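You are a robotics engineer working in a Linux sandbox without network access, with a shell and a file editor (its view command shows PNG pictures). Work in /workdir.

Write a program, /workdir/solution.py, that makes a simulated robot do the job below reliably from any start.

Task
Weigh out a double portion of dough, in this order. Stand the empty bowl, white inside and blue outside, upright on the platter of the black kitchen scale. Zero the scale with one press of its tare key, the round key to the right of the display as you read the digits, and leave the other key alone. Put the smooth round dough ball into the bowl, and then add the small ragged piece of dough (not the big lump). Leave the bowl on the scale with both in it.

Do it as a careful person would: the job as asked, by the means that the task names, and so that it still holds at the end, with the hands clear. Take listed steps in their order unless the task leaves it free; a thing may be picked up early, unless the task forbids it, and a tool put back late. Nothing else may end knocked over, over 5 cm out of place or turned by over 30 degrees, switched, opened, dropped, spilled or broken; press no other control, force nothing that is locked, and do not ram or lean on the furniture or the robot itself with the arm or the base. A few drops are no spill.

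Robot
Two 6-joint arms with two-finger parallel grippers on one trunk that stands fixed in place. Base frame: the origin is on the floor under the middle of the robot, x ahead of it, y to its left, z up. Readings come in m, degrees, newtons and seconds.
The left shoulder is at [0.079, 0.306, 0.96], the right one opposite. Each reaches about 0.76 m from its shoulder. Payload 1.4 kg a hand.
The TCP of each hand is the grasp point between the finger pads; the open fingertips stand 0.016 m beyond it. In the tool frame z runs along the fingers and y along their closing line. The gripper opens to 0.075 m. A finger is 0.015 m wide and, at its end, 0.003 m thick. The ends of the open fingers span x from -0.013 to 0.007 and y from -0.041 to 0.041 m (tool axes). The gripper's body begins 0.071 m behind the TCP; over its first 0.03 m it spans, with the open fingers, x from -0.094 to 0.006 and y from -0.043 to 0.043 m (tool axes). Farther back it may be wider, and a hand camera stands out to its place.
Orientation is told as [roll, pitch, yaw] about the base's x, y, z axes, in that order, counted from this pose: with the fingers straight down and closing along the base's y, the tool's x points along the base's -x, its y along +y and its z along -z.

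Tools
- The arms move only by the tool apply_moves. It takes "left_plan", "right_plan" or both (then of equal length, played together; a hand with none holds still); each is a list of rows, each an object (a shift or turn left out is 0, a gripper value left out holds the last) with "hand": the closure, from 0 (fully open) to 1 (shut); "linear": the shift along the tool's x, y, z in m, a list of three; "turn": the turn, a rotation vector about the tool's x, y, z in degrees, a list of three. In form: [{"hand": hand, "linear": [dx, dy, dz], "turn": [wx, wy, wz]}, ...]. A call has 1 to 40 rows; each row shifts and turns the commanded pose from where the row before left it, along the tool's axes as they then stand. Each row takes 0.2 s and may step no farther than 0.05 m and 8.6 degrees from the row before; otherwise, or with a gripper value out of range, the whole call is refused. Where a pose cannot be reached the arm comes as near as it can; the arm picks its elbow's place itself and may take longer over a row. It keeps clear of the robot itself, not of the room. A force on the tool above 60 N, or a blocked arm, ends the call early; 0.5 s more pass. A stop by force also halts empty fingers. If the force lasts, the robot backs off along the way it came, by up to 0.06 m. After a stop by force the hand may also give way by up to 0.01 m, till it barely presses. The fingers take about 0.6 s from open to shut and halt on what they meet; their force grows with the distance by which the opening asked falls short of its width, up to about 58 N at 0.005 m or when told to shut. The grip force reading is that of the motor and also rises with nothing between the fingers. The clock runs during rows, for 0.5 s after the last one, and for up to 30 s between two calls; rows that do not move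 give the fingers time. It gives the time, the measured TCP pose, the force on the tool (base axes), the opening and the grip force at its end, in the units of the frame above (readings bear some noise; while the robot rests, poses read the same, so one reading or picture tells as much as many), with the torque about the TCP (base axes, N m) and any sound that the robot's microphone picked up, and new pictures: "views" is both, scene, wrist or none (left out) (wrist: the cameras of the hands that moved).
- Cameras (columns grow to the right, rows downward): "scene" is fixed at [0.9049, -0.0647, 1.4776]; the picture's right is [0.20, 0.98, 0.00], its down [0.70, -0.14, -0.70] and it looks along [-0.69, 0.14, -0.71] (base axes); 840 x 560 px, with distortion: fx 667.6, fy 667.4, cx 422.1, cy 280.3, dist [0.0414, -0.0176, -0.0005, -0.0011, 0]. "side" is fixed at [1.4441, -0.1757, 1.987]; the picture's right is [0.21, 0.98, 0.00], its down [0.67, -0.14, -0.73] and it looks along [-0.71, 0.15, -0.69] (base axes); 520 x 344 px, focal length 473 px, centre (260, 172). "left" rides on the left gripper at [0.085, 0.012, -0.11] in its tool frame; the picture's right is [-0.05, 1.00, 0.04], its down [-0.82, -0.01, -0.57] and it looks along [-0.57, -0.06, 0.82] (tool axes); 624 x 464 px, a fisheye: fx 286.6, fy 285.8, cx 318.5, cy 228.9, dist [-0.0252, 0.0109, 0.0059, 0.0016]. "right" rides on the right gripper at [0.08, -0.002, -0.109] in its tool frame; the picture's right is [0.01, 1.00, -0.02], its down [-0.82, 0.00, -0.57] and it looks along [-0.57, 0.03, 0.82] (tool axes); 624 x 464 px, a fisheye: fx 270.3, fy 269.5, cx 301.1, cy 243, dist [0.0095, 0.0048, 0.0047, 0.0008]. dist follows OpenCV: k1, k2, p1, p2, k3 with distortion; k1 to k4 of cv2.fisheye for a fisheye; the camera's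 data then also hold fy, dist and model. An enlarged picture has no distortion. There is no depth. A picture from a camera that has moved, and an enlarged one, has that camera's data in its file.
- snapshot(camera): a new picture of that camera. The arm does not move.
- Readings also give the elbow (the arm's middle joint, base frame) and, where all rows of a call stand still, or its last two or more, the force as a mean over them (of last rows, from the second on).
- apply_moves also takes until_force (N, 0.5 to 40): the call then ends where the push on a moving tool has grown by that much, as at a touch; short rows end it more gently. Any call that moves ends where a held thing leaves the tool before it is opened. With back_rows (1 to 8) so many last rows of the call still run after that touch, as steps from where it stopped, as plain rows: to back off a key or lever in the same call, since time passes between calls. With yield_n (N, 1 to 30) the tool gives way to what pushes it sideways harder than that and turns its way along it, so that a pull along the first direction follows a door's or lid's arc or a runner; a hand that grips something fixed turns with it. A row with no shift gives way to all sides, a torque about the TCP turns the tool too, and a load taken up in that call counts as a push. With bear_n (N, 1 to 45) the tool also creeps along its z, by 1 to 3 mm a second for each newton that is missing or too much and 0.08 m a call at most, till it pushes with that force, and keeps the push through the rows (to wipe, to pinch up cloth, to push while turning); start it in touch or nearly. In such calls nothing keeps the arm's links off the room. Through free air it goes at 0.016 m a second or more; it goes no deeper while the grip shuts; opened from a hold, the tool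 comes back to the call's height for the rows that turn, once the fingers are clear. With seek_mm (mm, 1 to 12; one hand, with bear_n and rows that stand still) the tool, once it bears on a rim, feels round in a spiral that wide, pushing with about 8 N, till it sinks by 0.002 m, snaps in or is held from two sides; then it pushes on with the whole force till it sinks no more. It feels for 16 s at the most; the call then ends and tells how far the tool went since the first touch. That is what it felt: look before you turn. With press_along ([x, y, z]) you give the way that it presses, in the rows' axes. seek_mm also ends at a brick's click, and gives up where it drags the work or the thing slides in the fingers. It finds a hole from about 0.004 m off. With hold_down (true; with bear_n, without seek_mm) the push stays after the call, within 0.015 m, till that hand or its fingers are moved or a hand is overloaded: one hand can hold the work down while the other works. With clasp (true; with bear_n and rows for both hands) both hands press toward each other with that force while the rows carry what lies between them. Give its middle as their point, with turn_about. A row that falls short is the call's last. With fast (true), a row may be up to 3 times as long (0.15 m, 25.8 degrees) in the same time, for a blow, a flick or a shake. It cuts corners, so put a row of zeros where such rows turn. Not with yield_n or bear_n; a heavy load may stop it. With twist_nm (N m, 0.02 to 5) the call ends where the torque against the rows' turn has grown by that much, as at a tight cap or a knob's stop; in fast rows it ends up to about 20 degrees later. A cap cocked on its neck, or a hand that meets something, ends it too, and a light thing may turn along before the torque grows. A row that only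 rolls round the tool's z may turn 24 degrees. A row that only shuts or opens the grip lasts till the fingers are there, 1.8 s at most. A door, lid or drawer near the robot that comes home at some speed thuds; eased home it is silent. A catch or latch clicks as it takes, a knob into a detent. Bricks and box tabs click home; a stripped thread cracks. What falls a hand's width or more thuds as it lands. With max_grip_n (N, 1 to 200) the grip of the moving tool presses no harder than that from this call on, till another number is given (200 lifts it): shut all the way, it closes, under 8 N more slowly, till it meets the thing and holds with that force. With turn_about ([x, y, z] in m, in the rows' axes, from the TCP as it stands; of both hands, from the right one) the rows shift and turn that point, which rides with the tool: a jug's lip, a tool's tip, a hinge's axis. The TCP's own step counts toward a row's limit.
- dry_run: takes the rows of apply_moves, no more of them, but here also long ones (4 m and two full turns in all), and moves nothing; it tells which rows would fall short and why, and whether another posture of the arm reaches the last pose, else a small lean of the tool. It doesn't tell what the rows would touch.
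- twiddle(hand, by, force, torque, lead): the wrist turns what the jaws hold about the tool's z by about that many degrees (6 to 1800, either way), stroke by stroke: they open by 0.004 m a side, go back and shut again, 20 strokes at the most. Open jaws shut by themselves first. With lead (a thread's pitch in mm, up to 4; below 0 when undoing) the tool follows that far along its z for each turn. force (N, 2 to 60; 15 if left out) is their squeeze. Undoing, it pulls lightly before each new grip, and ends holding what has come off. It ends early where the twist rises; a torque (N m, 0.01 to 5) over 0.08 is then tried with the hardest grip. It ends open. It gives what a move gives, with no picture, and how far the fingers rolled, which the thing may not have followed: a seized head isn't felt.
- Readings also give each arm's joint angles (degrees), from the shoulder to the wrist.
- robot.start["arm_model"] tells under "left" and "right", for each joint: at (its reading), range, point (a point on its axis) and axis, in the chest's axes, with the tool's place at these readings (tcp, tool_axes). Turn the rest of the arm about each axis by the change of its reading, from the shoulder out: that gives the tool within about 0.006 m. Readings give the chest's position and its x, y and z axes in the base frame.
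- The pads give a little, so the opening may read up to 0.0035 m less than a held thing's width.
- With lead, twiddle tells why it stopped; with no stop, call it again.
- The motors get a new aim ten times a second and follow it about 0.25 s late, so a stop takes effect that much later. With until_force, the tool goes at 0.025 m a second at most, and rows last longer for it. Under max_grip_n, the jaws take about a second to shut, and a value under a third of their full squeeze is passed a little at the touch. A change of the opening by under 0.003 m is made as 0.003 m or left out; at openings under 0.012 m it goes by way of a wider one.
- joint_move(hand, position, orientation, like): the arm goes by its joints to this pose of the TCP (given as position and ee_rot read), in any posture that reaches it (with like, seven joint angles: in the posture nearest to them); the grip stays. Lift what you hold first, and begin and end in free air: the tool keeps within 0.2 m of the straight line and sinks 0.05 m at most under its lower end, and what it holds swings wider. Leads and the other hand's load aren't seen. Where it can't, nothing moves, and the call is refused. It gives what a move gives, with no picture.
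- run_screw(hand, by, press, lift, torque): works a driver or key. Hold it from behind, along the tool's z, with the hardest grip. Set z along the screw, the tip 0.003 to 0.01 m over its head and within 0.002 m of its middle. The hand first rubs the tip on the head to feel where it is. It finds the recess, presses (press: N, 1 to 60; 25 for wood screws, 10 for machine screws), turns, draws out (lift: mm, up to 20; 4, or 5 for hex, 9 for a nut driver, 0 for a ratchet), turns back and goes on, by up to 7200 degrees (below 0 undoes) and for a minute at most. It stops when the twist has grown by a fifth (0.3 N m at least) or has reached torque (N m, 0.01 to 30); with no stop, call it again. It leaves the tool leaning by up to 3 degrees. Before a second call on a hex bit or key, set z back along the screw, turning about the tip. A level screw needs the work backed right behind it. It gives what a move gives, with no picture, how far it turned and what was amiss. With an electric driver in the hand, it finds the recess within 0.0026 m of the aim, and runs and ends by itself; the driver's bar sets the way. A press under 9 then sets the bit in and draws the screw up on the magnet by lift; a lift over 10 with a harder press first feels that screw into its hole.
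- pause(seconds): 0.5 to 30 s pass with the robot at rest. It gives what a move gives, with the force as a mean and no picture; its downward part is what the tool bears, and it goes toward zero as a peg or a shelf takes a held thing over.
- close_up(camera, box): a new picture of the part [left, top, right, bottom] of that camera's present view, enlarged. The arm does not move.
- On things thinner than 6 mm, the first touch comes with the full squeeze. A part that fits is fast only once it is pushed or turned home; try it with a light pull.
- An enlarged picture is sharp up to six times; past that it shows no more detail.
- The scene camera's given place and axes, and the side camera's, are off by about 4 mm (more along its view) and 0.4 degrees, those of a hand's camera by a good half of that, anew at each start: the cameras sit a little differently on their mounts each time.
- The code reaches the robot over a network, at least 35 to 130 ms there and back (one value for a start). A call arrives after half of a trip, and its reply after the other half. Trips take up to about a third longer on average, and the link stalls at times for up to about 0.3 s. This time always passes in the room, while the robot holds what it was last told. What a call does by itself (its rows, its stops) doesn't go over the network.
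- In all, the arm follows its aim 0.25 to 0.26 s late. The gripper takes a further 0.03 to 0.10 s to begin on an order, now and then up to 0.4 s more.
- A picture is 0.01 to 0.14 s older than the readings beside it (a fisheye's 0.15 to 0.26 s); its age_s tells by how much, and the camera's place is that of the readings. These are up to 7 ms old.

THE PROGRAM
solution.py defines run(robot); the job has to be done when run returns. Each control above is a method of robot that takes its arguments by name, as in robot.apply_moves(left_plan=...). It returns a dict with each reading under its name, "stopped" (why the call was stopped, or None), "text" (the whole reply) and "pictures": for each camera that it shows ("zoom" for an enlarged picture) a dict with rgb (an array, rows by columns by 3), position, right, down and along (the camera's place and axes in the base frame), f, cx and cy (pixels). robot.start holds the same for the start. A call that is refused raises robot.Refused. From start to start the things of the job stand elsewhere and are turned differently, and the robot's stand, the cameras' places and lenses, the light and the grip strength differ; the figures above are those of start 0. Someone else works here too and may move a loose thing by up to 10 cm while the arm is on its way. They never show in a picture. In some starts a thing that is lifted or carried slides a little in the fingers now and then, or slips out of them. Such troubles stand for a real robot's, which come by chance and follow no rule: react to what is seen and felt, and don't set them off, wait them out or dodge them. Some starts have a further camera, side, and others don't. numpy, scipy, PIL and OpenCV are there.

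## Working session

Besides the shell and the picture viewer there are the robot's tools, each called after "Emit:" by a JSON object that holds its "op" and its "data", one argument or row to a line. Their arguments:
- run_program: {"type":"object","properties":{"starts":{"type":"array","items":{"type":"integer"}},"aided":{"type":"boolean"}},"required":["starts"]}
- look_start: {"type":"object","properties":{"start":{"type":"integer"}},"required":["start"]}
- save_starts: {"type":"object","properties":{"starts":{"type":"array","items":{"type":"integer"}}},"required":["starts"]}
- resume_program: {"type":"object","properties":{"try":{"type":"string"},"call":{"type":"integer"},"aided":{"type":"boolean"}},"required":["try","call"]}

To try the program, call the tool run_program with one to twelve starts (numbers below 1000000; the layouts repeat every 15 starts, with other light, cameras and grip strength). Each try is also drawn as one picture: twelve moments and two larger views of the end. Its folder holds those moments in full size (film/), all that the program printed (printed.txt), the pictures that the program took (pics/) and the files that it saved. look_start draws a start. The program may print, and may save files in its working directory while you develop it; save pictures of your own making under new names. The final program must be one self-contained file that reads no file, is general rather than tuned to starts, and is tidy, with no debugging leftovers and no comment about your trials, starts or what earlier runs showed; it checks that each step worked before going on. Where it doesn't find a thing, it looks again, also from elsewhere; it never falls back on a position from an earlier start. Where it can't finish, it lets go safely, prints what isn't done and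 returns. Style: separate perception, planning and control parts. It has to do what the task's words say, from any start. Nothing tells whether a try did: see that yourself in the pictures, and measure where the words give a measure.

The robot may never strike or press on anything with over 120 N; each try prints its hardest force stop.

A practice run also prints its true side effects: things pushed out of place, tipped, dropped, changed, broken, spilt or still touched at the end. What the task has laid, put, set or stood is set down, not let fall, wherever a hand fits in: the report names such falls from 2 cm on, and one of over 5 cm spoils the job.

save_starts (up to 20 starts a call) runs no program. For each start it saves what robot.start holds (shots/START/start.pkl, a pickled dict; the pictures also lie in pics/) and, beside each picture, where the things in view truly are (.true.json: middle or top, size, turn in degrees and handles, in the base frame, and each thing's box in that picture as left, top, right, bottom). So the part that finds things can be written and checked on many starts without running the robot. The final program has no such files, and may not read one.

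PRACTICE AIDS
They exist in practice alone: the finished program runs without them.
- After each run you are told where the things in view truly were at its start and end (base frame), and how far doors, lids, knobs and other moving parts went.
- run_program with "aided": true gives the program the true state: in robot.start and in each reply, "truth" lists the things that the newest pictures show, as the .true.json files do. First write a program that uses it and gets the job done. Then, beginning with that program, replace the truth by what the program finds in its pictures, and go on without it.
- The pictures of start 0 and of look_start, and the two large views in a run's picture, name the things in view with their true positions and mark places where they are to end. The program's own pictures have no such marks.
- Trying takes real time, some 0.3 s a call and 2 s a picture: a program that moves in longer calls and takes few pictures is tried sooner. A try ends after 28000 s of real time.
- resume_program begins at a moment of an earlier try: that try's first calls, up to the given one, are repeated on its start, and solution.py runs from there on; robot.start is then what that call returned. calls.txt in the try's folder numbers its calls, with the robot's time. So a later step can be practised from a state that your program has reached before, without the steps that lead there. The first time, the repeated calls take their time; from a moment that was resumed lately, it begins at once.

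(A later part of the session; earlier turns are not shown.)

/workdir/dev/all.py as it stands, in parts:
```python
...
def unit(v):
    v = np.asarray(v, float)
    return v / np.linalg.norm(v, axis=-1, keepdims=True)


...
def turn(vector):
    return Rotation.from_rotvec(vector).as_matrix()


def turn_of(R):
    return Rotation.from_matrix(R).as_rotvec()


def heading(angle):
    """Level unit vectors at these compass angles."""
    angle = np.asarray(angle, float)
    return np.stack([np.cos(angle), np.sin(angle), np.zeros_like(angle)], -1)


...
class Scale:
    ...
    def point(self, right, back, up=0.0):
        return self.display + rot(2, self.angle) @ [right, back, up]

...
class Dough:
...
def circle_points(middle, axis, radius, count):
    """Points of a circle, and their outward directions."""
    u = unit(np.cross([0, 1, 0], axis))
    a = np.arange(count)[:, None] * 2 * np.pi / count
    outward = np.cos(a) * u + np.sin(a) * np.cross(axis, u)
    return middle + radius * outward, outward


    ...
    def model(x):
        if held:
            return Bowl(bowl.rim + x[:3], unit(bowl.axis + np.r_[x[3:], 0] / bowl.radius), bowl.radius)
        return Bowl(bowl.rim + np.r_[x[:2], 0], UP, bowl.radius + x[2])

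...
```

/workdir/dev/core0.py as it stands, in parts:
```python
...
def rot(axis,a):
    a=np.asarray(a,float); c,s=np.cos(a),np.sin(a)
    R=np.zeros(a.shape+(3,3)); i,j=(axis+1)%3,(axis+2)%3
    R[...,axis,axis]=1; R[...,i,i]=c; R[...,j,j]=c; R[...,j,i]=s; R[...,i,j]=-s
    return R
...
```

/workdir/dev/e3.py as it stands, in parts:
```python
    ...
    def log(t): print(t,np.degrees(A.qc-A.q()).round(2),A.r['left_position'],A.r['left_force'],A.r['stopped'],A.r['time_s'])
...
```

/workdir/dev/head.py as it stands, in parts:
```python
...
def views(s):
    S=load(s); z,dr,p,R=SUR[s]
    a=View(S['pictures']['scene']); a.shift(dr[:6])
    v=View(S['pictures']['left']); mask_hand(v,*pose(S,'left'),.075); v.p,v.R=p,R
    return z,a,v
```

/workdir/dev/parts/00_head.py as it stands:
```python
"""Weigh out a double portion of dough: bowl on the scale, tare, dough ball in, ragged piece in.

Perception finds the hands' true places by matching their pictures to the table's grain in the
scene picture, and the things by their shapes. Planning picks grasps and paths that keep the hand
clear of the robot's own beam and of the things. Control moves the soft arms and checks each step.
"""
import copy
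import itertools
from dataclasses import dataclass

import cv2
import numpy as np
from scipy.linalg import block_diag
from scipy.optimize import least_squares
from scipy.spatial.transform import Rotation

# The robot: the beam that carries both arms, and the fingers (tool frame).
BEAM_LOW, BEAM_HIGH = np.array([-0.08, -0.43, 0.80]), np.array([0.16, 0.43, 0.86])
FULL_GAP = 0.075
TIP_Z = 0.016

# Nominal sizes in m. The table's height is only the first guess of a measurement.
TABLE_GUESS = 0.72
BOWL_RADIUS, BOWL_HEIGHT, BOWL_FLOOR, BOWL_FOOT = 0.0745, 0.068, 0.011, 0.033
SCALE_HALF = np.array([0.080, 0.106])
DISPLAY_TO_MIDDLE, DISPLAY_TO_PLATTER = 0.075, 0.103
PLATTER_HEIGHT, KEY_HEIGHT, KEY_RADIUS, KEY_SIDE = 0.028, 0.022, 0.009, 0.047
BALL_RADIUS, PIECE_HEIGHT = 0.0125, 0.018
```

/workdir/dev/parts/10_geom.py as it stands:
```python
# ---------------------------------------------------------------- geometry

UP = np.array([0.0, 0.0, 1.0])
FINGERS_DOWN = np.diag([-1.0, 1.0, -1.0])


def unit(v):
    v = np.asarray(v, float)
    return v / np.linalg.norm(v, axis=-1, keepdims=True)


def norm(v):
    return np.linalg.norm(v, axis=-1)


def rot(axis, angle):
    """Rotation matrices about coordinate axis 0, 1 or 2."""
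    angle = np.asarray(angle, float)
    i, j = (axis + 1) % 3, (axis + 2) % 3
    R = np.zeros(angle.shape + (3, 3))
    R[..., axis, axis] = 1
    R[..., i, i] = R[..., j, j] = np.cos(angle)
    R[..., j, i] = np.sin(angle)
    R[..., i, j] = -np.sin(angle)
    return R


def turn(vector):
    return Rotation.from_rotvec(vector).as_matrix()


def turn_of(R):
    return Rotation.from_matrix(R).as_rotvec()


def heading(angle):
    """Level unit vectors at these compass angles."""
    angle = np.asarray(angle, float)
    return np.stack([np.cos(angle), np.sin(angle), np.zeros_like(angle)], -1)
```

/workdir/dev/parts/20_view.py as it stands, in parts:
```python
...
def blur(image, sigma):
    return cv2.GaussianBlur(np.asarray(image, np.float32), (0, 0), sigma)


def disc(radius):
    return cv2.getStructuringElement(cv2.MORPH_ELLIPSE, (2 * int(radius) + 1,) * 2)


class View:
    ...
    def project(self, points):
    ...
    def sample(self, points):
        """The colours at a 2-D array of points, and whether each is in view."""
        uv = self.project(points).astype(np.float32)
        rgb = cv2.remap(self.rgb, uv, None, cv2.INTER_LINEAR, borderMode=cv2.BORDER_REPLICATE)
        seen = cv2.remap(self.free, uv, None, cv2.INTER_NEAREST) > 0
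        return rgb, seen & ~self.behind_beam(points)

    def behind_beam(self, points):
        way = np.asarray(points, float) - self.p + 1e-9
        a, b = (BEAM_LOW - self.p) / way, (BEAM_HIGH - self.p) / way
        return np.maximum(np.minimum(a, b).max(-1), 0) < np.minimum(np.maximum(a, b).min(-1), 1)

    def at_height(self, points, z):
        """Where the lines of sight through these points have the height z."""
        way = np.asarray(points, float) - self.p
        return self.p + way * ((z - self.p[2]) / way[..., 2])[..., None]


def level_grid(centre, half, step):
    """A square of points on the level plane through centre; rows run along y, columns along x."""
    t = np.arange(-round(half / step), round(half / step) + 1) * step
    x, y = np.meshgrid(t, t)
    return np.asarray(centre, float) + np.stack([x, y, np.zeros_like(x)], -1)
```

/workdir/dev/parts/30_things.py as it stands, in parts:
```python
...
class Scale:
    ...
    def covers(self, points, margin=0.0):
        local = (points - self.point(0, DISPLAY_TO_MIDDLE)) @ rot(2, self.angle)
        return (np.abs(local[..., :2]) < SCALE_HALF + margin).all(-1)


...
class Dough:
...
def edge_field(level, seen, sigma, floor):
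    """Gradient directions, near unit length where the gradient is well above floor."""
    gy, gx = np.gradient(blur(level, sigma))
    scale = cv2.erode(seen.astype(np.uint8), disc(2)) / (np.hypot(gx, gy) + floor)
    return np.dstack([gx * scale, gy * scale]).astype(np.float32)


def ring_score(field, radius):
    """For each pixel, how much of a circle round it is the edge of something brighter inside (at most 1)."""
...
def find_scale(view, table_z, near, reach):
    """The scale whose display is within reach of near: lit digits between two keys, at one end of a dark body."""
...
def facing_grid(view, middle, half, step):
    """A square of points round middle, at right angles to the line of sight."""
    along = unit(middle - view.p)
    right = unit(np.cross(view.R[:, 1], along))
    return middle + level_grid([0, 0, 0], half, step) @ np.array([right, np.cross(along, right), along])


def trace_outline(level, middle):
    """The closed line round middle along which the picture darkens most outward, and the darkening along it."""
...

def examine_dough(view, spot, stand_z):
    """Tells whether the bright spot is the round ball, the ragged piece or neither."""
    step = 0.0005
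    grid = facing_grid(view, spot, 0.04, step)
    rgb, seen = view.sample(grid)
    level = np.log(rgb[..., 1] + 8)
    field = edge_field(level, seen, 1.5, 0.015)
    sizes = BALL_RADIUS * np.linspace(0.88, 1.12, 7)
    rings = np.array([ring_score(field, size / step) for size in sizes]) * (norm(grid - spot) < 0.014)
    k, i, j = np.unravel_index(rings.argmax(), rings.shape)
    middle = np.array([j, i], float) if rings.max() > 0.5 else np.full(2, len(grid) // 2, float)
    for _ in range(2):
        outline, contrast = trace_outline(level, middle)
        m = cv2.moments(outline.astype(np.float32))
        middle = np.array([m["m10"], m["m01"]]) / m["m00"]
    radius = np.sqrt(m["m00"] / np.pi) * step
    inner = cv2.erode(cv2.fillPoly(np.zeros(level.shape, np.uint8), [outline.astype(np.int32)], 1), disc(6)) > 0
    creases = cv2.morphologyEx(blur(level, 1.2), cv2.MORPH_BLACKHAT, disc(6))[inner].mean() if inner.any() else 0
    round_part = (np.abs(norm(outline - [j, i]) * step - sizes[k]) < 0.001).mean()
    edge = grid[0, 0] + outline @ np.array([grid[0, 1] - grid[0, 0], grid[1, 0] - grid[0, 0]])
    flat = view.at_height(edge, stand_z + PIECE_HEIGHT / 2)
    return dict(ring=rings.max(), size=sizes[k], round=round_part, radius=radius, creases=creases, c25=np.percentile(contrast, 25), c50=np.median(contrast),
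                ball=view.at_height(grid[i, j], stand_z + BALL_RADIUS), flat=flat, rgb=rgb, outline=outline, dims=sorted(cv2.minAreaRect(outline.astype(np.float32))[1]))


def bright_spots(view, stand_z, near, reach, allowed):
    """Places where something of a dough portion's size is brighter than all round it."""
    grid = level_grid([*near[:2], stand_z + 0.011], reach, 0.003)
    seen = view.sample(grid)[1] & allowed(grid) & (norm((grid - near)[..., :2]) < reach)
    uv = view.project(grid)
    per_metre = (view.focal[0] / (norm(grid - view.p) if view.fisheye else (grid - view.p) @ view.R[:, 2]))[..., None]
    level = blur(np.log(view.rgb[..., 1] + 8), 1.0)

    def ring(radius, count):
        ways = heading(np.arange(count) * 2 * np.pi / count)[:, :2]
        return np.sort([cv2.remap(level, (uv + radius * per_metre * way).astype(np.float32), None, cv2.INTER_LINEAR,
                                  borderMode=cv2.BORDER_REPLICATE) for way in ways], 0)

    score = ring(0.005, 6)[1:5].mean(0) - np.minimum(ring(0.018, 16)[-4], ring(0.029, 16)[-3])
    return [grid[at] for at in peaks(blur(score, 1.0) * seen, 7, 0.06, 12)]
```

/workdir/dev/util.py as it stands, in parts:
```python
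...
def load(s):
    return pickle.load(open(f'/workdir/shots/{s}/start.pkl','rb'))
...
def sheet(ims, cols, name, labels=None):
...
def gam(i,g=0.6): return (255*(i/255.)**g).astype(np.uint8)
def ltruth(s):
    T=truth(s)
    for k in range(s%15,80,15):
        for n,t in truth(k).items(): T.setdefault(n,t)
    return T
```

View /workdir/view/a.png

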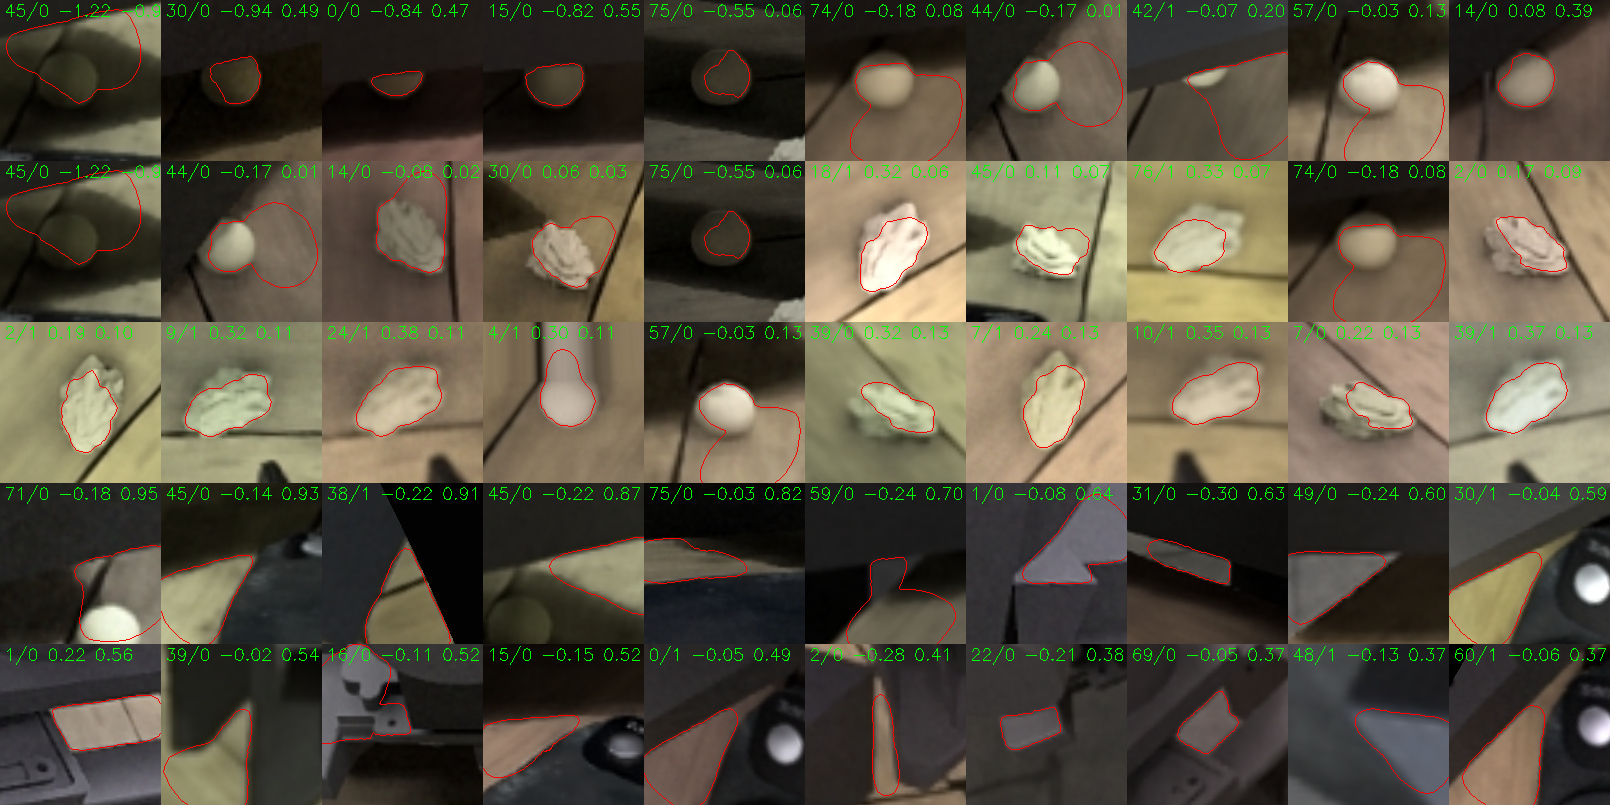

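```bash
cd /workdir/dev; python - <<'E'
s=open('parts/30_things.py').read()
a=s.index('def examine_dough'); b=s.index('def bright_spots')
new='''def examine_dough(view, spot, stand_z, wood):
    """The round ball or the ragged piece, if the bright spot is one of them; wood is the table's log colour."""
    step = 0.0005
    grid = facing_grid(view, spot, 0.04, step)
    rgb, seen = view.sample(grid)
    colour = np.log(rgb + 8)
    level = colour[..., 1]
    creases = cv2.morphologyEx(blur(level, 1.2), cv2.MORPH_BLACKHAT, disc(6))
    around = seen & (np.abs(norm(grid - spot) - 0.03) < 0.005)
    if around.sum() < 500:
        return None
    ground = np.median(colour[around], 0) - wood
    if np.abs(np.diff(ground)).max() > 0.1 + 0.1 * abs(ground[1]):
        return None

    field = edge_field(level, seen, 1.5, 0.015)
    sizes = BALL_RADIUS * np.linspace(0.88, 1.2, 9)
    rings = np.array([ring_score(field, size / step) for size in sizes]) * (norm(grid - spot) < 0.014)
    k, i, j = np.unravel_index(rings.argmax(), rings.shape)
    out = norm(grid - grid[i, j]) / sizes[k]
    roundness = rings.max() / max(seen[np.abs(out - 1) < 0.15].mean(), 0.75)
    if roundness > 0.68 and creases[out < 0.7].mean() < 0.005:
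        middle = view.at_height(grid[i, j], stand_z + BALL_RADIUS)
        return Dough("ball", middle, 0.0, 2 * BALL_RADIUS, 2 * BALL_RADIUS, rings.max())

    middle = np.array([j, i], float) if rings.max() > 0.5 else np.full(2, len(grid) // 2, float)
    for _ in range(2):
        outline, contrast = trace_outline(level, middle)
        middle = outline_moments(outline)[0]
    inner = cv2.erode(cv2.fillPoly(np.zeros(level.shape, np.uint8), [outline.astype(np.int32)], 1), disc(6)) > 0
    if not (0.011 < np.sqrt(cv2.contourArea(outline.astype(np.float32)) / np.pi) * step < 0.024
            and seen[inner].all() and creases[inner].mean() > 0.003 and np.percentile(contrast, 25) > 0.12
            and np.median(level[inner]) > wood[1] - 0.2 and ground[1] > -0.8):
        return None
    edge = grid[0, 0] + outline @ np.array([grid[0, 1] - grid[0, 0], grid[1, 0] - grid[0, 0]])
    middle, spread = outline_moments(view.at_height(edge, stand_z + PIECE_HEIGHT / 2)[:, :2])
    smear = (spot - view.p)[:2] / (spot - view.p)[2] * PIECE_HEIGHT / 4
    variances, axes = np.linalg.eigh(spread - np.outer(smear, smear))
    width, length = np.clip(4 * np.sqrt(np.abs(variances)), 0.02, 0.055)
    return Dough("piece", np.r_[middle, stand_z + PIECE_HEIGHT / 2], np.arctan2(*axes[::-1, 1]), length, width,
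                 min(np.percentile(contrast, 25), 0.4) + rings.max())


'''
s=s[:a]+'''def outline_moments(outline):
    """The middle and the covariance of the area within an outline."""
    origin = outline.mean(0)
    m = cv2.moments((outline - origin).astype(np.float32))
    return (origin + np.array([m["m10"], m["m01"]]) / m["m00"],
            np.array([[m["mu20"], m["mu11"]], [m["mu11"], m["mu02"]]]) / m["m00"])


'''+new+s[b:]
s+='''def find_dough(view, kind, stand_z, near, reach, allowed):
    """The ball or the piece within reach of near, at a place that the test allowed passes."""
    rgb, seen = view.sample(level_grid([*WORK_MIDDLE, stand_z], 0.22, 0.005))
    if not seen.any():
        return None
    rgb = rgb[seen]
    wood = np.log(np.median(rgb[rgb[:, 1] >= 0.5 * np.percentile(rgb[:, 1], 70)], 0) + 8)
    found = [examine_dough(view, spot, stand_z, wood) for spot in bright_spots(view, stand_z, near, reach, allowed)]
    return max((d for d in found if d and d.kind == kind), key=lambda d: d.score, default=None)


'''
open('parts/30_things.py','w').write(s)
s=open('parts/00_head.py').read()
s=s.replace("TIP_Z = 0.016\n","TIP_Z = 0.016\nWORK_MIDDLE = np.array([0.37, 0.1])  # the middle of the space before the robot\n")
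open('parts/00_head.py','w').write(s)
E
cat > parts/22_hand.py <<'E'
def finger_points(gap, spacing):
    """Points along the edges of both fingers, in the tool frame."""
    rings = np.array([[(x, gap / 2 + y, z) for x, y in ((heel, 0), (0.007, 0), (0.007, thick), (heel, thick))]
                      for z, heel, thick in FINGER_SECTIONS])
    edges = [*zip(rings[:-1].reshape(-1, 3), rings[1:].reshape(-1, 3)), *zip(rings[-1], np.roll(rings[-1], 1, 0))]
    points = np.concatenate([line(a, b, spacing) for a, b in edges])
    return np.r_[points, points * [1, -1, 1]]


def mask_fingers(view, gap):
    """Marks the gripper as blocking a hand view that is placed in the tool frame."""
    plate = np.array(list(itertools.product((-0.094, 0.006), (-0.06, 0.06), (-0.058, -0.085, -0.13))))
    for part in (*np.split(finger_points(gap, 0.01), 2), plate):
        view.block(part)


def fit_mount(view, gap):
    """The shift of a hand view (placed in the tool frame) that puts the fingers' outline on their dark edges."""
    half = np.concatenate([np.linspace(a, b, 12) for a, b in FINGER_OUTLINE]) + [0, gap / 2, 0]
    across = np.sign(half[:, :1]) * [0, 0.0006, 0]
    points, across = np.r_[half, half * [1, -1, 1]], np.r_[across, -across]
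    shift = np.zeros(3)
    for step, count in ((0.0015, 7), (0.0007, 3), (0.0003, 3)):
        shifts = shift + step * np.array(list(itertools.product(range(-count, count + 1), repeat=3)))
        outer, inner = (np.log(view.sample(points + side - shifts[:, None])[0].mean(-1) + 10)
                        for side in (across, -across))
        scores = np.tanh((outer - inner) / 0.8).mean(1)
        shift = shifts[scores.argmax()]
    return shift, scores.max()


E
python - <<'E'
import re
s=open('/workdir/dev/parts/00_head.py').read()
s=s.replace("TIP_Z = 0.016\n",'''TIP_Z = 0.016
FINGER_SECTIONS = [(TIP_Z, -0.005, 0.003), (-0.011, -0.026, 0.007), (-0.048, -0.072, 0.022),
                   (-0.053, -0.09, 0.024)]  # z, x of the slanted edge, thickness
FINGER_OUTLINE = [((0.0076, 0.0214, -0.0467), (0.0076, 0.0064, -0.0107)),
                  ((0.0076, 0.0064, -0.0107), (0.0076, 0.0027, 0.0123)),
                  ((-0.0044, 0.0, 0.0133), (-0.0114, -0.0003, 0.0033)),
                  ((-0.0114, -0.0003, 0.0033), (-0.0644, 0.0045, -0.0447))]  # the edges that its camera sees
''')
open('/workdir/dev/parts/00_head.py','w').write(s)
s=open('/workdir/dev/parts/10_geom.py').read()
s+='''def line(a, b, spacing):
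    return np.linspace(a, b, int(norm(np.subtract(b, a)) / spacing) + 2)


def box_distance(beyond):
    """The signed distance to a box, from how far a point lies beyond its faces along each axis."""
    return norm(np.maximum(beyond, 0)) + np.minimum(beyond.max(-1), 0)


def combinations(*values):
    """All combinations of the values, as one flat array for each argument."""
    return [grid.ravel() for grid in np.meshgrid(*values, indexing="ij")]


'''
open('/workdir/dev/parts/10_geom.py','w').write(s)
s=open('/workdir/dev/parts/20_view.py').read()
s=s.replace('''    def behind_beam''','''    def block(self, points):
        """Marks the part of the picture that a convex body with these points covers."""
        uv = self.project(points)
        uv = uv[uv[:, 0] > -5e3].astype(np.int32)
        if len(uv) > 2:
            cv2.fillConvexPoly(self.free, cv2.convexHull(uv), 0)
            cv2.polylines(self.free, [cv2.convexHull(uv)], True, 0, 8)

    def behind_beam''')
open('/workdir/dev/parts/20_view.py','w').write(s)
E
cat > t_det2.py <<'E'
from head import *; import time
from multiprocessing import Pool
C=np.array([.35,0.05,.72])
def one(w,z,T,sc0):
    o=[]
    for k,n in (('ball','dough ball'),('piece','torn dough piece')):
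        d=find_dough(w,k,z,C,.65,lambda g:(~sc0.covers(w.at_height(g,z+.022)))&(g[...,0]>0))
        o+=[*((d.middle-T[n]['centre'])[:2]*1e3),d.score] if d else [np.nan]*3
    c=np.array(T[n]['corners'])[:,:2]; ax=np.linalg.eigh(np.cov(c.T))[1][:,1]
    return o+([(np.degrees(d.angle-np.arctan2(ax[1],ax[0]))+90)%180-90,d.length*1e3,d.width*1e3] if d else [np.nan]*3)
def f(s):
    z,a,v=views(s); T=ltruth(s); sc0=find_scale(a,z,C,.65)
    return [one(w,z,T,sc0) for w in (a,v)]
if __name__=='__main__':
    A=np.array(Pool(2).map(f,range(80)))
    np.set_printoptions(precision=2)
    for n in (0,1):
        print(np.nanpercentile(A[:,n],[0,5,50,95,100],axis=0)); 
        for c in (0,3): print('none',np.where(np.isnan(A[:,n,c]))[0],'wrong',np.where(norm(A[:,n,c:c+2])>25)[0])
E
time python t_det2.py
```

```text
[[ -5.28  -8.4    0.73  -8.07  -7.25   0.73 -36.49  40.14  20.  ]
 [ -4.48  -5.98   0.76  -5.14  -6.14   0.81  -8.94  43.36  20.  ]
 [ -0.54  -1.55   0.84  -0.97  -0.58   1.     1.56  48.31  26.77]
 [  4.16   2.19   0.89   3.26   3.15   1.11   5.81  51.63  31.19]
 [ 10.18   3.85   0.92   4.41   9.17   1.16  14.32  55.    37.2 ]]
none [ 0 60 78] wrong []
none [] wrong []
[[-4.83 -7.86  0.56 -6.01 -6.52  0.78 -7.49 37.92 25.07]
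 [-2.47 -6.81  0.77 -4.38 -5.2   0.86 -6.01 41.79 26.01]
 [-0.87 -1.99  0.84 -0.77 -0.81  1.01  2.69 45.47 28.57]
 [ 3.35  2.81  0.88  3.11  2.93  1.08  5.94 47.08 31.09]
 [95.63 47.35  0.9   5.75  3.27  1.09 20.44 47.42 32.75]]
none [ 0  2  3  4  6 11 12 13 14 17 18 21 22 26 27 29 30 33 36 37 41 42 44 45 48 50 51 52 56 57 58 59 60 63 66 67 71 72 73 74 75 78] wrong [15]
none [ 0 10 15 39 45 54 55 60 66 69 70 75 76] wrong []
real	1m51.316s
user	3m31.272s
sys	0m5.123s
```

```bash
cd /workdir/dev; ls parts; cat > t_d3.py <<'E'
from head import *
ims=[];L=[]
for s,n,k in [(78,0,'dough ball'),(60,0,'dough ball')]+[(s,1,'torn dough piece') for s in (0,10,15,39,45,54,55,60,66,69,70,75,76)]:
    z,*V=views(s); v=V[n]; c=np.array(ltruth(s)[k]['centre'])
    rgb,seen=v.sample(facing_grid(v,c,.04,.0005)); rgb[~seen]*=[1,.6,.6]; ims.append(gam(rgb,.7)); L.append(s)
sheet(ims,8,'a.png',L)
E
python t_d3.py
```

```text
00_head.py
10_geom.py
20_view.py
22_hand.py
25_reg.py
30_things.py
```

View /workdir/view/a.png

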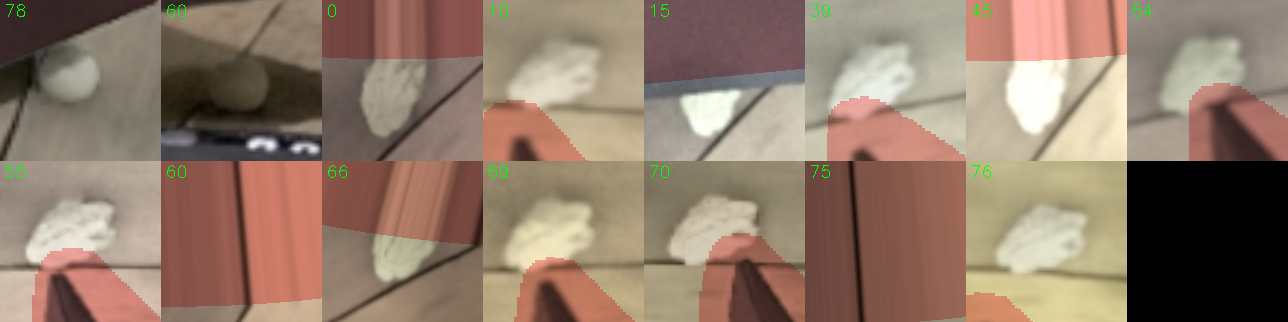

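```bash
cd /workdir/dev; cat > parts/35_display.py <<'E'
def read_display(view, scale):
    """The width of the lit reading in m, or None where the display isn't plainly seen."""
    step = 0.0004
    right, back = np.meshgrid(np.arange(-0.033, 0.033, step), np.arange(0.009, -0.009, -step))
    rgb, seen = view.sample(scale.display + np.stack([right, back, np.zeros_like(right)], -1) @ rot(2, scale.angle).T)
    strokes = cv2.morphologyEx(blur(rgb.mean(-1), 0.8), cv2.MORPH_TOPHAT, disc(8))
    columns = np.sort(strokes, 0)[-5]
    if seen.mean() < 0.95 or columns.max() < 25:
        return None
    return np.ptp(np.flatnonzero(columns > 0.55 * columns.max())) * step


E
cat > parts/40_kin.py <<'E'
# ---------------------------------------------------------------- the arms' model

class Kinematics:
    """One arm as its motors read it: a turning shoulder, three parallel joints, a wrist pitch and a roll."""

    SHOULDER, UPPER, FORE, LAST, BEND = 0.02, 0.264, 0.25224, 0.074, np.radians(13.76)
    WRIST_TO_TCP = np.array([0.044, 0.0, 0.1663])

    def __init__(self, side):
        self.base = np.array([0.06, 0.3 * side, 0.9601])
        self.low = np.radians([-148, -88, 25, -88, -88, -118])
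        self.high = np.radians([148, 118, 175, 88, 88, 118])

    def forward(self, q):
        upper = q[..., 1]
        fore, last = upper + q[..., 2] - self.BEND, upper + q[..., 2] + q[..., 3]
        out = self.SHOULDER + self.UPPER * np.sin(upper) + self.FORE * np.sin(fore) + self.LAST * np.sin(last)
        up = self.UPPER * np.cos(upper) + self.FORE * np.cos(fore) + self.LAST * np.cos(last)
        R = rot(2, q[..., 0]) @ rot(1, last) @ rot(0, q[..., 4]) @ rot(2, q[..., 5])
        return self.base + out[..., None] * heading(q[..., 0]) + up[..., None] * UP + R @ self.WRIST_TO_TCP, R

    def inverse(self, p, R):
        """The joint angles for a pose; one out of reach gives angles beyond the limits."""
        wrist = p - R @ self.WRIST_TO_TCP - self.base
        pan = np.arctan2(wrist[..., 1], wrist[..., 0])
        M = rot(2, -pan) @ R
        last = np.arctan2(M[..., 0, 2], M[..., 2, 2]) % (2 * np.pi)
        out = norm(wrist[..., :2]) - self.SHOULDER - self.LAST * np.sin(last)
        up = wrist[..., 2] - self.LAST * np.cos(last)
        fold = np.arccos(np.clip((out ** 2 + up ** 2 - self.UPPER ** 2 - self.FORE ** 2)
                                 / (2 * self.UPPER * self.FORE), -1, 1))
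        upper = np.arctan2(out, up) - np.arctan2(self.FORE * np.sin(fold), self.UPPER + self.FORE * np.cos(fold))
        elbow = fold + self.BEND
        return np.stack([pan, upper, elbow, last - upper - elbow, -np.arcsin(np.clip(M[..., 1, 2], -1, 1)),
                         np.arctan2(M[..., 1, 0], M[..., 1, 1])], -1)

    def margin(self, q):
        return np.minimum(q - self.low, self.high - q).min(-1)


class ArmModel:
    """Where the hand truly is at given readings: offsets of the joints and of the base, fitted to its sightings."""

    SPREAD = np.array([0.01] + [0.05] * 5 + [0.005] * 3 + [0.005] * 3)
    PLAY = np.array([0.002] * 3 + [0.007] * 3)

    def __init__(self, side):
        self.kinematics = Kinematics(side)
        self.offsets = np.zeros(12)
        self.sightings = []

    def pose(self, q, offsets=None):
        offsets = self.offsets if offsets is None else offsets
        p, R = self.kinematics.forward(q + offsets[:6])
        base, lean = self.kinematics.base, turn(offsets[9:])
        return (p - base) @ lean.T + base + offsets[6:9], lean @ R

    def joints(self, p, R):
        base, lean = self.kinematics.base, turn(self.offsets[9:])
        return self.kinematics.inverse((p - base - self.offsets[6:9]) @ lean + base, lean.T @ R) - self.offsets[:6]

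    def margin(self, q):
        return np.minimum(self.kinematics.margin(q), self.kinematics.margin(q + self.offsets[:6]))

    def learn(self, q, p, R, covariance):
        """Takes in that the hand was seen at p, R. The newest sighting counts most, as the joints have play."""
        self.sightings.append((q, p, R, covariance))
        qs, ps, Rs, covariances = map(np.array, zip(*self.sightings[-12:]))
        age = np.arange(len(qs))[::-1, None, None]
        weights = np.linalg.inv(np.linalg.cholesky(covariances + (0.03 + age) * np.diag(self.PLAY ** 2)))

        def misses(offsets):
            p, R = self.pose(qs, offsets)
            miss = np.c_[p - ps, turn_of(R @ Rs.transpose(0, 2, 1))]
            return np.r_[(weights @ miss[..., None]).ravel(), offsets / self.SPREAD]

        self.offsets = least_squares(misses, self.offsets, x_scale=self.SPREAD).x


E
cat > parts/50_plan.py <<'E'
# ---------------------------------------------------------------- planning

class Trouble(Exception):
    """A step that didn't work out."""


@dataclass
class Room:
    """What is known of the things on the table."""
    table_z: float
    scale: Scale = None
    bowl: Bowl = None
    ball: Dough = None
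    piece: Dough = None

    def distances(self, points):
        """The distances from points to each thing that is known."""
        found = []
        if self.scale:
            local = (points - self.scale.point(0, DISPLAY_TO_MIDDLE)) @ rot(2, self.scale.angle)
            aside = box_distance(np.abs(local[..., :2]) - SCALE_HALF + 0.035) - 0.035
            found.append(box_distance(np.stack([aside, local[..., 2]], -1)))
        if self.bowl:
            out, up = norm((points - self.bowl.rim)[..., :2]), points[..., 2] - self.bowl.rim[2]
            found.append(np.where(up > 0, np.hypot(out - self.bowl.radius + 0.001, up),
                                  np.abs(np.hypot(out, up - 0.01) - self.bowl.radius)) - 0.003)
        for dough in filter(None, (self.ball, self.piece)):
            local = (points - dough.middle) @ rot(2, dough.angle)
            local[..., 0] = np.maximum(np.abs(local[..., 0]) - (dough.length - dough.width) / 2, 0)
            found.append(norm(local) - dough.width / 2)
        return found


def beam_distance(points):
    return box_distance(np.maximum(BEAM_LOW - points, points - BEAM_HIGH))


def post_distance(points, foot, radius):
    """The distance to an upright post that rises from foot."""
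    return box_distance(np.stack([norm((points - foot)[..., :2]) - radius, foot[2] - points[..., 2]], -1))


def hand_shape(gap, camera):
    """The hand as spheres in the tool frame: rows of x, y, z and radius."""
    corners = np.array([(0.006, 0.043), (0.006, -0.043), (-0.094, -0.043), (-0.094, 0.043)])
    plate = np.concatenate([line((*a, -0.078), (*b, -0.078), 0.01) for a, b in zip(corners, np.roll(corners, 1, 0))])
    housing = camera.p - 0.011 * camera.R[:, 2]
    parts = [(finger_points(gap, 0.009), 0.0), (plate, 0.005), (housing[None], 0.018),
             (line(housing, (-0.015, 0, housing[2]), 0.008), 0.006),
             (line((-0.044, 0, -0.1), (-0.044, 0, -0.19), 0.025), 0.031)]
    return np.concatenate([np.c_[points, np.full(len(points), radius)] for points, radius in parts])


def bowl_shape(bowl):
    """A bowl as spheres: rows of x, y, z and radius."""
    rings = [circle_points(bowl.rim - depth * bowl.axis, bowl.axis, size * bowl.radius, count)[0]
             for depth, size, count in ((0.0, 1.0, 28), (0.035, 0.82, 20), (BOWL_HEIGHT, 0.45, 10))]
    return np.pad(np.concatenate(rings), ((0, 0), (0, 1)))


def hand_turn(yaw, tilt, roll=0.0):
    """Orientations from degrees; a positive tilt swings the fingertips toward the hand's camera."""
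    return rot(2, np.radians(yaw)) @ rot(1, np.radians(tilt)) @ rot(0, np.radians(roll)) @ FINGERS_DOWN


class Planner:
    """Poses and paths, as joint angles, for one hand with a given opening and load."""

    def __init__(self, model, camera, room, other_hand, gap, load=None):
        self.model, self.camera, self.room, self.other_hand = model, camera, room, other_hand
        self.shape = hand_shape(gap, camera)
        self.body = np.flatnonzero(self.shape[:, 2] < -0.04)
        self.guarded = np.where(self.shape[:, 3] == 0, 0.005, self.shape[:, 3])  # as the robot's own guard has it
        if load is not None:
            self.shape = np.r_[self.shape, load]

    def clearances(self, q):
        """How much room is left, in m: to the table, the robot, each thing and the joints' limits."""
        def placed(pose, count=None):
            return pose[0][..., None, :] + self.shape[:count, :3] @ np.swapaxes(pose[1], -1, -2)

        kinematics = self.model.kinematics
        p, R = self.model.pose(q)
        side_motor = p - R @ kinematics.WRIST_TO_TCP + R @ rot(2, -q[..., 5]) @ [-0.06, 0, 0]
        points = np.concatenate([placed((p, R)), side_motor[..., None, :]], -2)
        radii = np.r_[self.shape[:, 3], 0.042]
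        on_robot = points - self.model.offsets[6:9]
        posts = np.min([post_distance(on_robot, np.array(foot), radius)
                        for foot, radius in (*ROBOT_POSTS, (self.other_hand, 0.1))], 0)
        height = points[..., 2] - self.room.table_z
        as_read = beam_distance(placed(kinematics.forward(q), len(self.guarded))) - self.guarded
        found = [(d - radii).min(-1) for d in (height, beam_distance(on_robot), posts, *self.room.distances(points))]
        found[1] = np.minimum(found[1], as_read.min(-1))
        found += [(height - radii)[..., self.body].min(-1), 0.15 * self.model.margin(q) - 0.004]
        return np.stack(found, -1)

    def strain(self, q):
        """A cost that grows as room runs out; infinite at a touch."""
        q = np.reshape(q, (-1, 6))
        room = np.concatenate([self.clearances(part) for part in np.array_split(q, len(q) // 200 + 1)])
        return np.where(room.min(-1) > 0, np.exp(-room / 0.009).sum(-1), np.inf)

    def best(self, p, R, cost, what):
        """The index and joint angles of the easiest of these poses."""
        q = self.model.joints(p, R)
        total = np.where(self.model.margin(q) > 0, cost + 0.02 * (q[:, 4:] ** 2).sum(-1), np.inf)
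        least, choice = np.inf, None
        for batch in np.array_split(np.argsort(total), len(q) // 200 + 1):
            if total[batch[0]] >= least:
                break
            value = total[batch] + self.strain(q[batch])
            if value.min() < least:
                least, choice = value.min(), batch[value.argmin()]
        if choice is None:
            raise Trouble(f"there is no room for the hand to {what}")
        return choice, q[choice]

    def sees(self, p, R, targets):
        """Whether the camera has all these points in plain view, for each pose."""
        way = np.reshape(targets, (-1, 3)) - p[:, None]
        uv = self.camera.project(way @ R)
        framed = (np.abs(uv - self.camera.size / 2) < self.camera.size / 2 - 30).all(-1)
        column, row = np.moveaxis(np.where(framed[..., None], uv, 0).astype(int), -1, 0)
        eye = p + R @ self.camera.p
        sight = np.linspace(way + p[:, None], eye[:, None], 24)[2:]
        hiding = [beam_distance(sight)] + Room(0.0, bowl=self.room.bowl).distances(sight)
        return (framed & (self.camera.free[row, column] > 0) & (np.min(hiding, (0, 1)) > 0.004)).all(-1)

    def step_out(self, q, length, turns=True):
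        """A pose about this far from q, toward open space."""
        p, R = self.model.pose(q)
        yaw, rise, spin = combinations(np.radians(range(0, 360, 30)), np.radians([0, 15, 30, 45, 60, 75, 87]),
                                       range(5 if turns else 1))
        ways = heading(yaw) * np.cos(rise)[:, None] + np.sin(rise)[:, None] * UP
        spins = 4 * length * np.array([(0, 0, 0), (1, 0, 0), (-1, 0, 0), (0, 1, 0), (0, -1, 0)])[spin]
        ends = self.model.joints(p + length * ways, turn(spins) @ R)
        room = self.clearances(np.linspace(q, ends, 4)[1:])
        cost = np.exp(-room / 0.009).sum(-1).mean(0) + 300 * np.maximum(-room, 0).sum((0, 2))
        return ends[np.argmin(cost - 0.1 * ways[:, 2] - 0.02 * ways[:, 0] + 0.03 * (spin > 0))]

    def clear(self, start, end):
        """Whether the straight way between two postures keeps its distance, the more so away from its ends."""
        length = norm(self.model.pose(end)[0] - self.model.pose(start)[0]) + 0.1 * np.abs(end - start)[3:].max()
        along = np.linspace(0, 1, int(length / 0.012) + 3)[:, None]
        room = self.clearances(start + along * (end - start))
        wanted = np.minimum(room[0] + 0.25 * length * along, room[-1] + 0.25 * length * (1 - along))
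        wanted[:, -1] = room[:, -1]
        return bool((room > np.minimum(wanted, 0.028) - 0.004).all())

    def route(self, start, end):
        """Postures that lead from start to end; both ends work toward open space till they can be joined."""
        head, tail = [start], [end]
        pairs = [(0, 0)]
        for _ in range(24):
            for i, j in pairs:
                if self.clear(head[i], tail[j]):
                    return head[1:i + 1] + tail[j::-1]
            tips = np.array([head[-1], tail[-1]])
            cramped = np.exp(-self.clearances(tips) / 0.015).sum(-1) - 4 * self.model.pose(tips)[0][:, 2]
            side = head if cramped[0] - 0.05 * len(head) > cramped[1] - 0.05 * len(tail) else tail
            side.append(self.step_out(side[-1], 0.03, turns=len(side) > 1))
            pairs = ([(len(head) - 1, j) for j in range(len(tail))] if side is head
                     else [(i, len(tail) - 1) for i in range(len(head))])
        raise Trouble("there is no clear way for the hand")

    def lookout(self, targets, near, distance=0.22):
        """A posture, not unlike near, in open space, from which the camera sees the targets."""
        middle = np.reshape(targets, (-1, 3)).mean(0)
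        bearing, rise, far, yaw, tilt = combinations(np.radians(range(0, 360, 40)), np.radians([40, 55, 70, 85]),
                                                     [0.85, 1.0, 1.25], range(-180, 180, 30), [-10, 10, 25, 40])
        R = hand_turn(yaw, tilt)
        ways = heading(bearing) * np.cos(rise)[:, None] + np.sin(rise)[:, None] * UP
        p = middle + distance * far[:, None] * ways - R @ self.camera.p
        cost = 0.15 * norm(self.model.joints(p, R) - near) + 0.2 * np.cos(rise) + 0.2 * np.abs(far - 1)
        return self.best(p, R, np.where(self.sees(p, R, targets), cost, np.inf), "look")[1]

    def rim_pinch(self, bowl, goal):
        """A pinch of the bowl's wall from which the hand can also set the rim's middle at goal."""
        bearing, half_turn, lean, tilt = combinations(np.radians(range(0, 360, 10)), [0, np.pi],
                                                      [PINCH_LEAN], np.radians([-20, -10, 0, 10, 20]))
        R = (rot(2, bearing) @ rot(1, lean) @ rot(2, np.pi / 2 + half_turn) @ rot(1, tilt) @ FINGERS_DOWN)
        wall = heading(bearing) * (bowl.radius - 0.002 - PINCH_DEPTH * np.tan(PINCH_LEAN)) - PINCH_DEPTH * UP
        offset = wall - R @ [-0.005, 0, 0]
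        q, q_goal = self.model.joints(bowl.rim + offset, R), self.model.joints(goal + offset, R)
        unladen = Planner(self.model, self.camera, replace(self.room, bowl=None), self.other_hand, PINCH_GAP)
        onward = unladen.strain(q_goal) + 0.02 * (q_goal[:, 4:] ** 2).sum(-1) + 0.03 * norm(q[:, None] - q_goal)
        onward = np.where((half_turn[:, None] == half_turn) & (tilt[:, None] == tilt), onward, np.inf).min(1)
        choice, q = self.best(bowl.rim + offset, R, onward + 0.5 * tilt ** 2, "take the bowl")
        return q, onward[choice] + self.strain(q)[0]

    def bowl_set_down(self, held, foot, near):
        """The posture in which the held bowl (given in the tool frame) stands upright with its foot there."""
        R = self.model.pose(near)[1]
        tip = np.cross(R @ held.axis, UP)
        upright = turn(unit(tip + 1e-12) * np.arctan2(norm(tip), (R @ held.axis)[2])) @ R
        R = rot(2, np.radians(range(0, 360, 5))) @ upright
        p = foot - R @ held.foot
        return self.best(p, R, 0.03 * norm(self.model.joints(p, R) - near), "set the bowl down")[1]

    def key_press(self, above_key, near):
        """The posture with the shut fingers' lowest edge at this point."""
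        yaw, tilt, roll = combinations(range(-180, 180, 10), range(-20, 41, 5), range(-30, 31, 10))
        R = hand_turn(yaw, tilt, roll)
        tips = np.stack([0.001 - 0.004 * np.clip(tilt / 15, -1, 1), 0 * tilt, TIP_Z + 0 * tilt], -1)
        p = above_key - (R @ tips[..., None])[..., 0]
        cost = 1.5 * (1 + R[:, 2, 2]) + 0.08 * norm(self.model.joints(p, R) - near)
        return self.best(p, R, cost, "press the key")[1]

    def dough_grasp(self, dough, stand_z, near, openings):
        """The posture with the dough between the fingertips, and the index of the opening that this needs."""
        yaw, tilt, shallow = combinations(np.degrees(dough.angle) + np.arange(-180, 180, 7.5),
                                          [-20, -10, 0, 10, 15, 20, 25, 29, 33, 36, 38, 40, 42, 44], [0, 0.002, 0.004])
        R = hand_turn(yaw, tilt)
        grip = np.stack([shallow / 2, 0 * shallow, DOUGH_GRIP_Z + shallow], -1)
        p = np.r_[dough.middle[:2], stand_z + BALL_RADIUS] - (R @ grip[..., None])[..., 0]
        askew = np.radians(yaw) - dough.angle
        extent = np.hypot(dough.width * np.cos(askew), dough.length * np.sin(askew))
        cost = (40 * (extent - dough.width) + 20 * (dough.length - dough.width) * np.sin(2 * askew) ** 2
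                + 130 * shallow + 0.3 * (1 + R[:, 2, 2]) + 0.08 * norm(self.model.joints(p, R) - near))
        choice, q = self.best(p, R, np.where(extent + 0.014 < openings, cost, np.inf), f"take the dough {dough.kind}")
        return q

    def dough_set_down(self, held, spots, near):
        """The posture with the held point (tool frame) at one of these spots in the bowl."""
        yaw, tilt, spot = combinations(range(-180, 180, 15), [-20, -10, 0, 10], range(len(spots)))
        R = hand_turn(yaw, tilt)
        p = spots[spot] - R @ held
        return self.best(p, R, 0.05 * norm(self.model.joints(p, R) - near), "reach into the bowl")[1]


E
python - <<'E'
s=open('/workdir/dev/parts/00_head.py').read()
s=s.replace("from dataclasses import dataclass","from dataclasses import dataclass, replace")
s=s.replace("FULL_GAP = 0.075\n","ROBOT_POSTS = [((0.0, 0.0, 0.0), 0.07), ((0.06, 0.3, 0.86), 0.06), ((0.06, -0.3, 0.86), 0.06)]  # foot, radius\nFULL_GAP = 0.075\n")
s=s.rstrip('\n')+'''

# How things are taken.
PINCH_LEAN, PINCH_DEPTH, PINCH_GAP, BOWL_GRIP_N = np.radians(19), 0.011, 0.04, 45
DOUGH_GRIP_Z, DOUGH_GRIP_N = 0.008, 4


'''
open('/workdir/dev/parts/00_head.py','w').write(s)
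E
```

```text
(no output)
```

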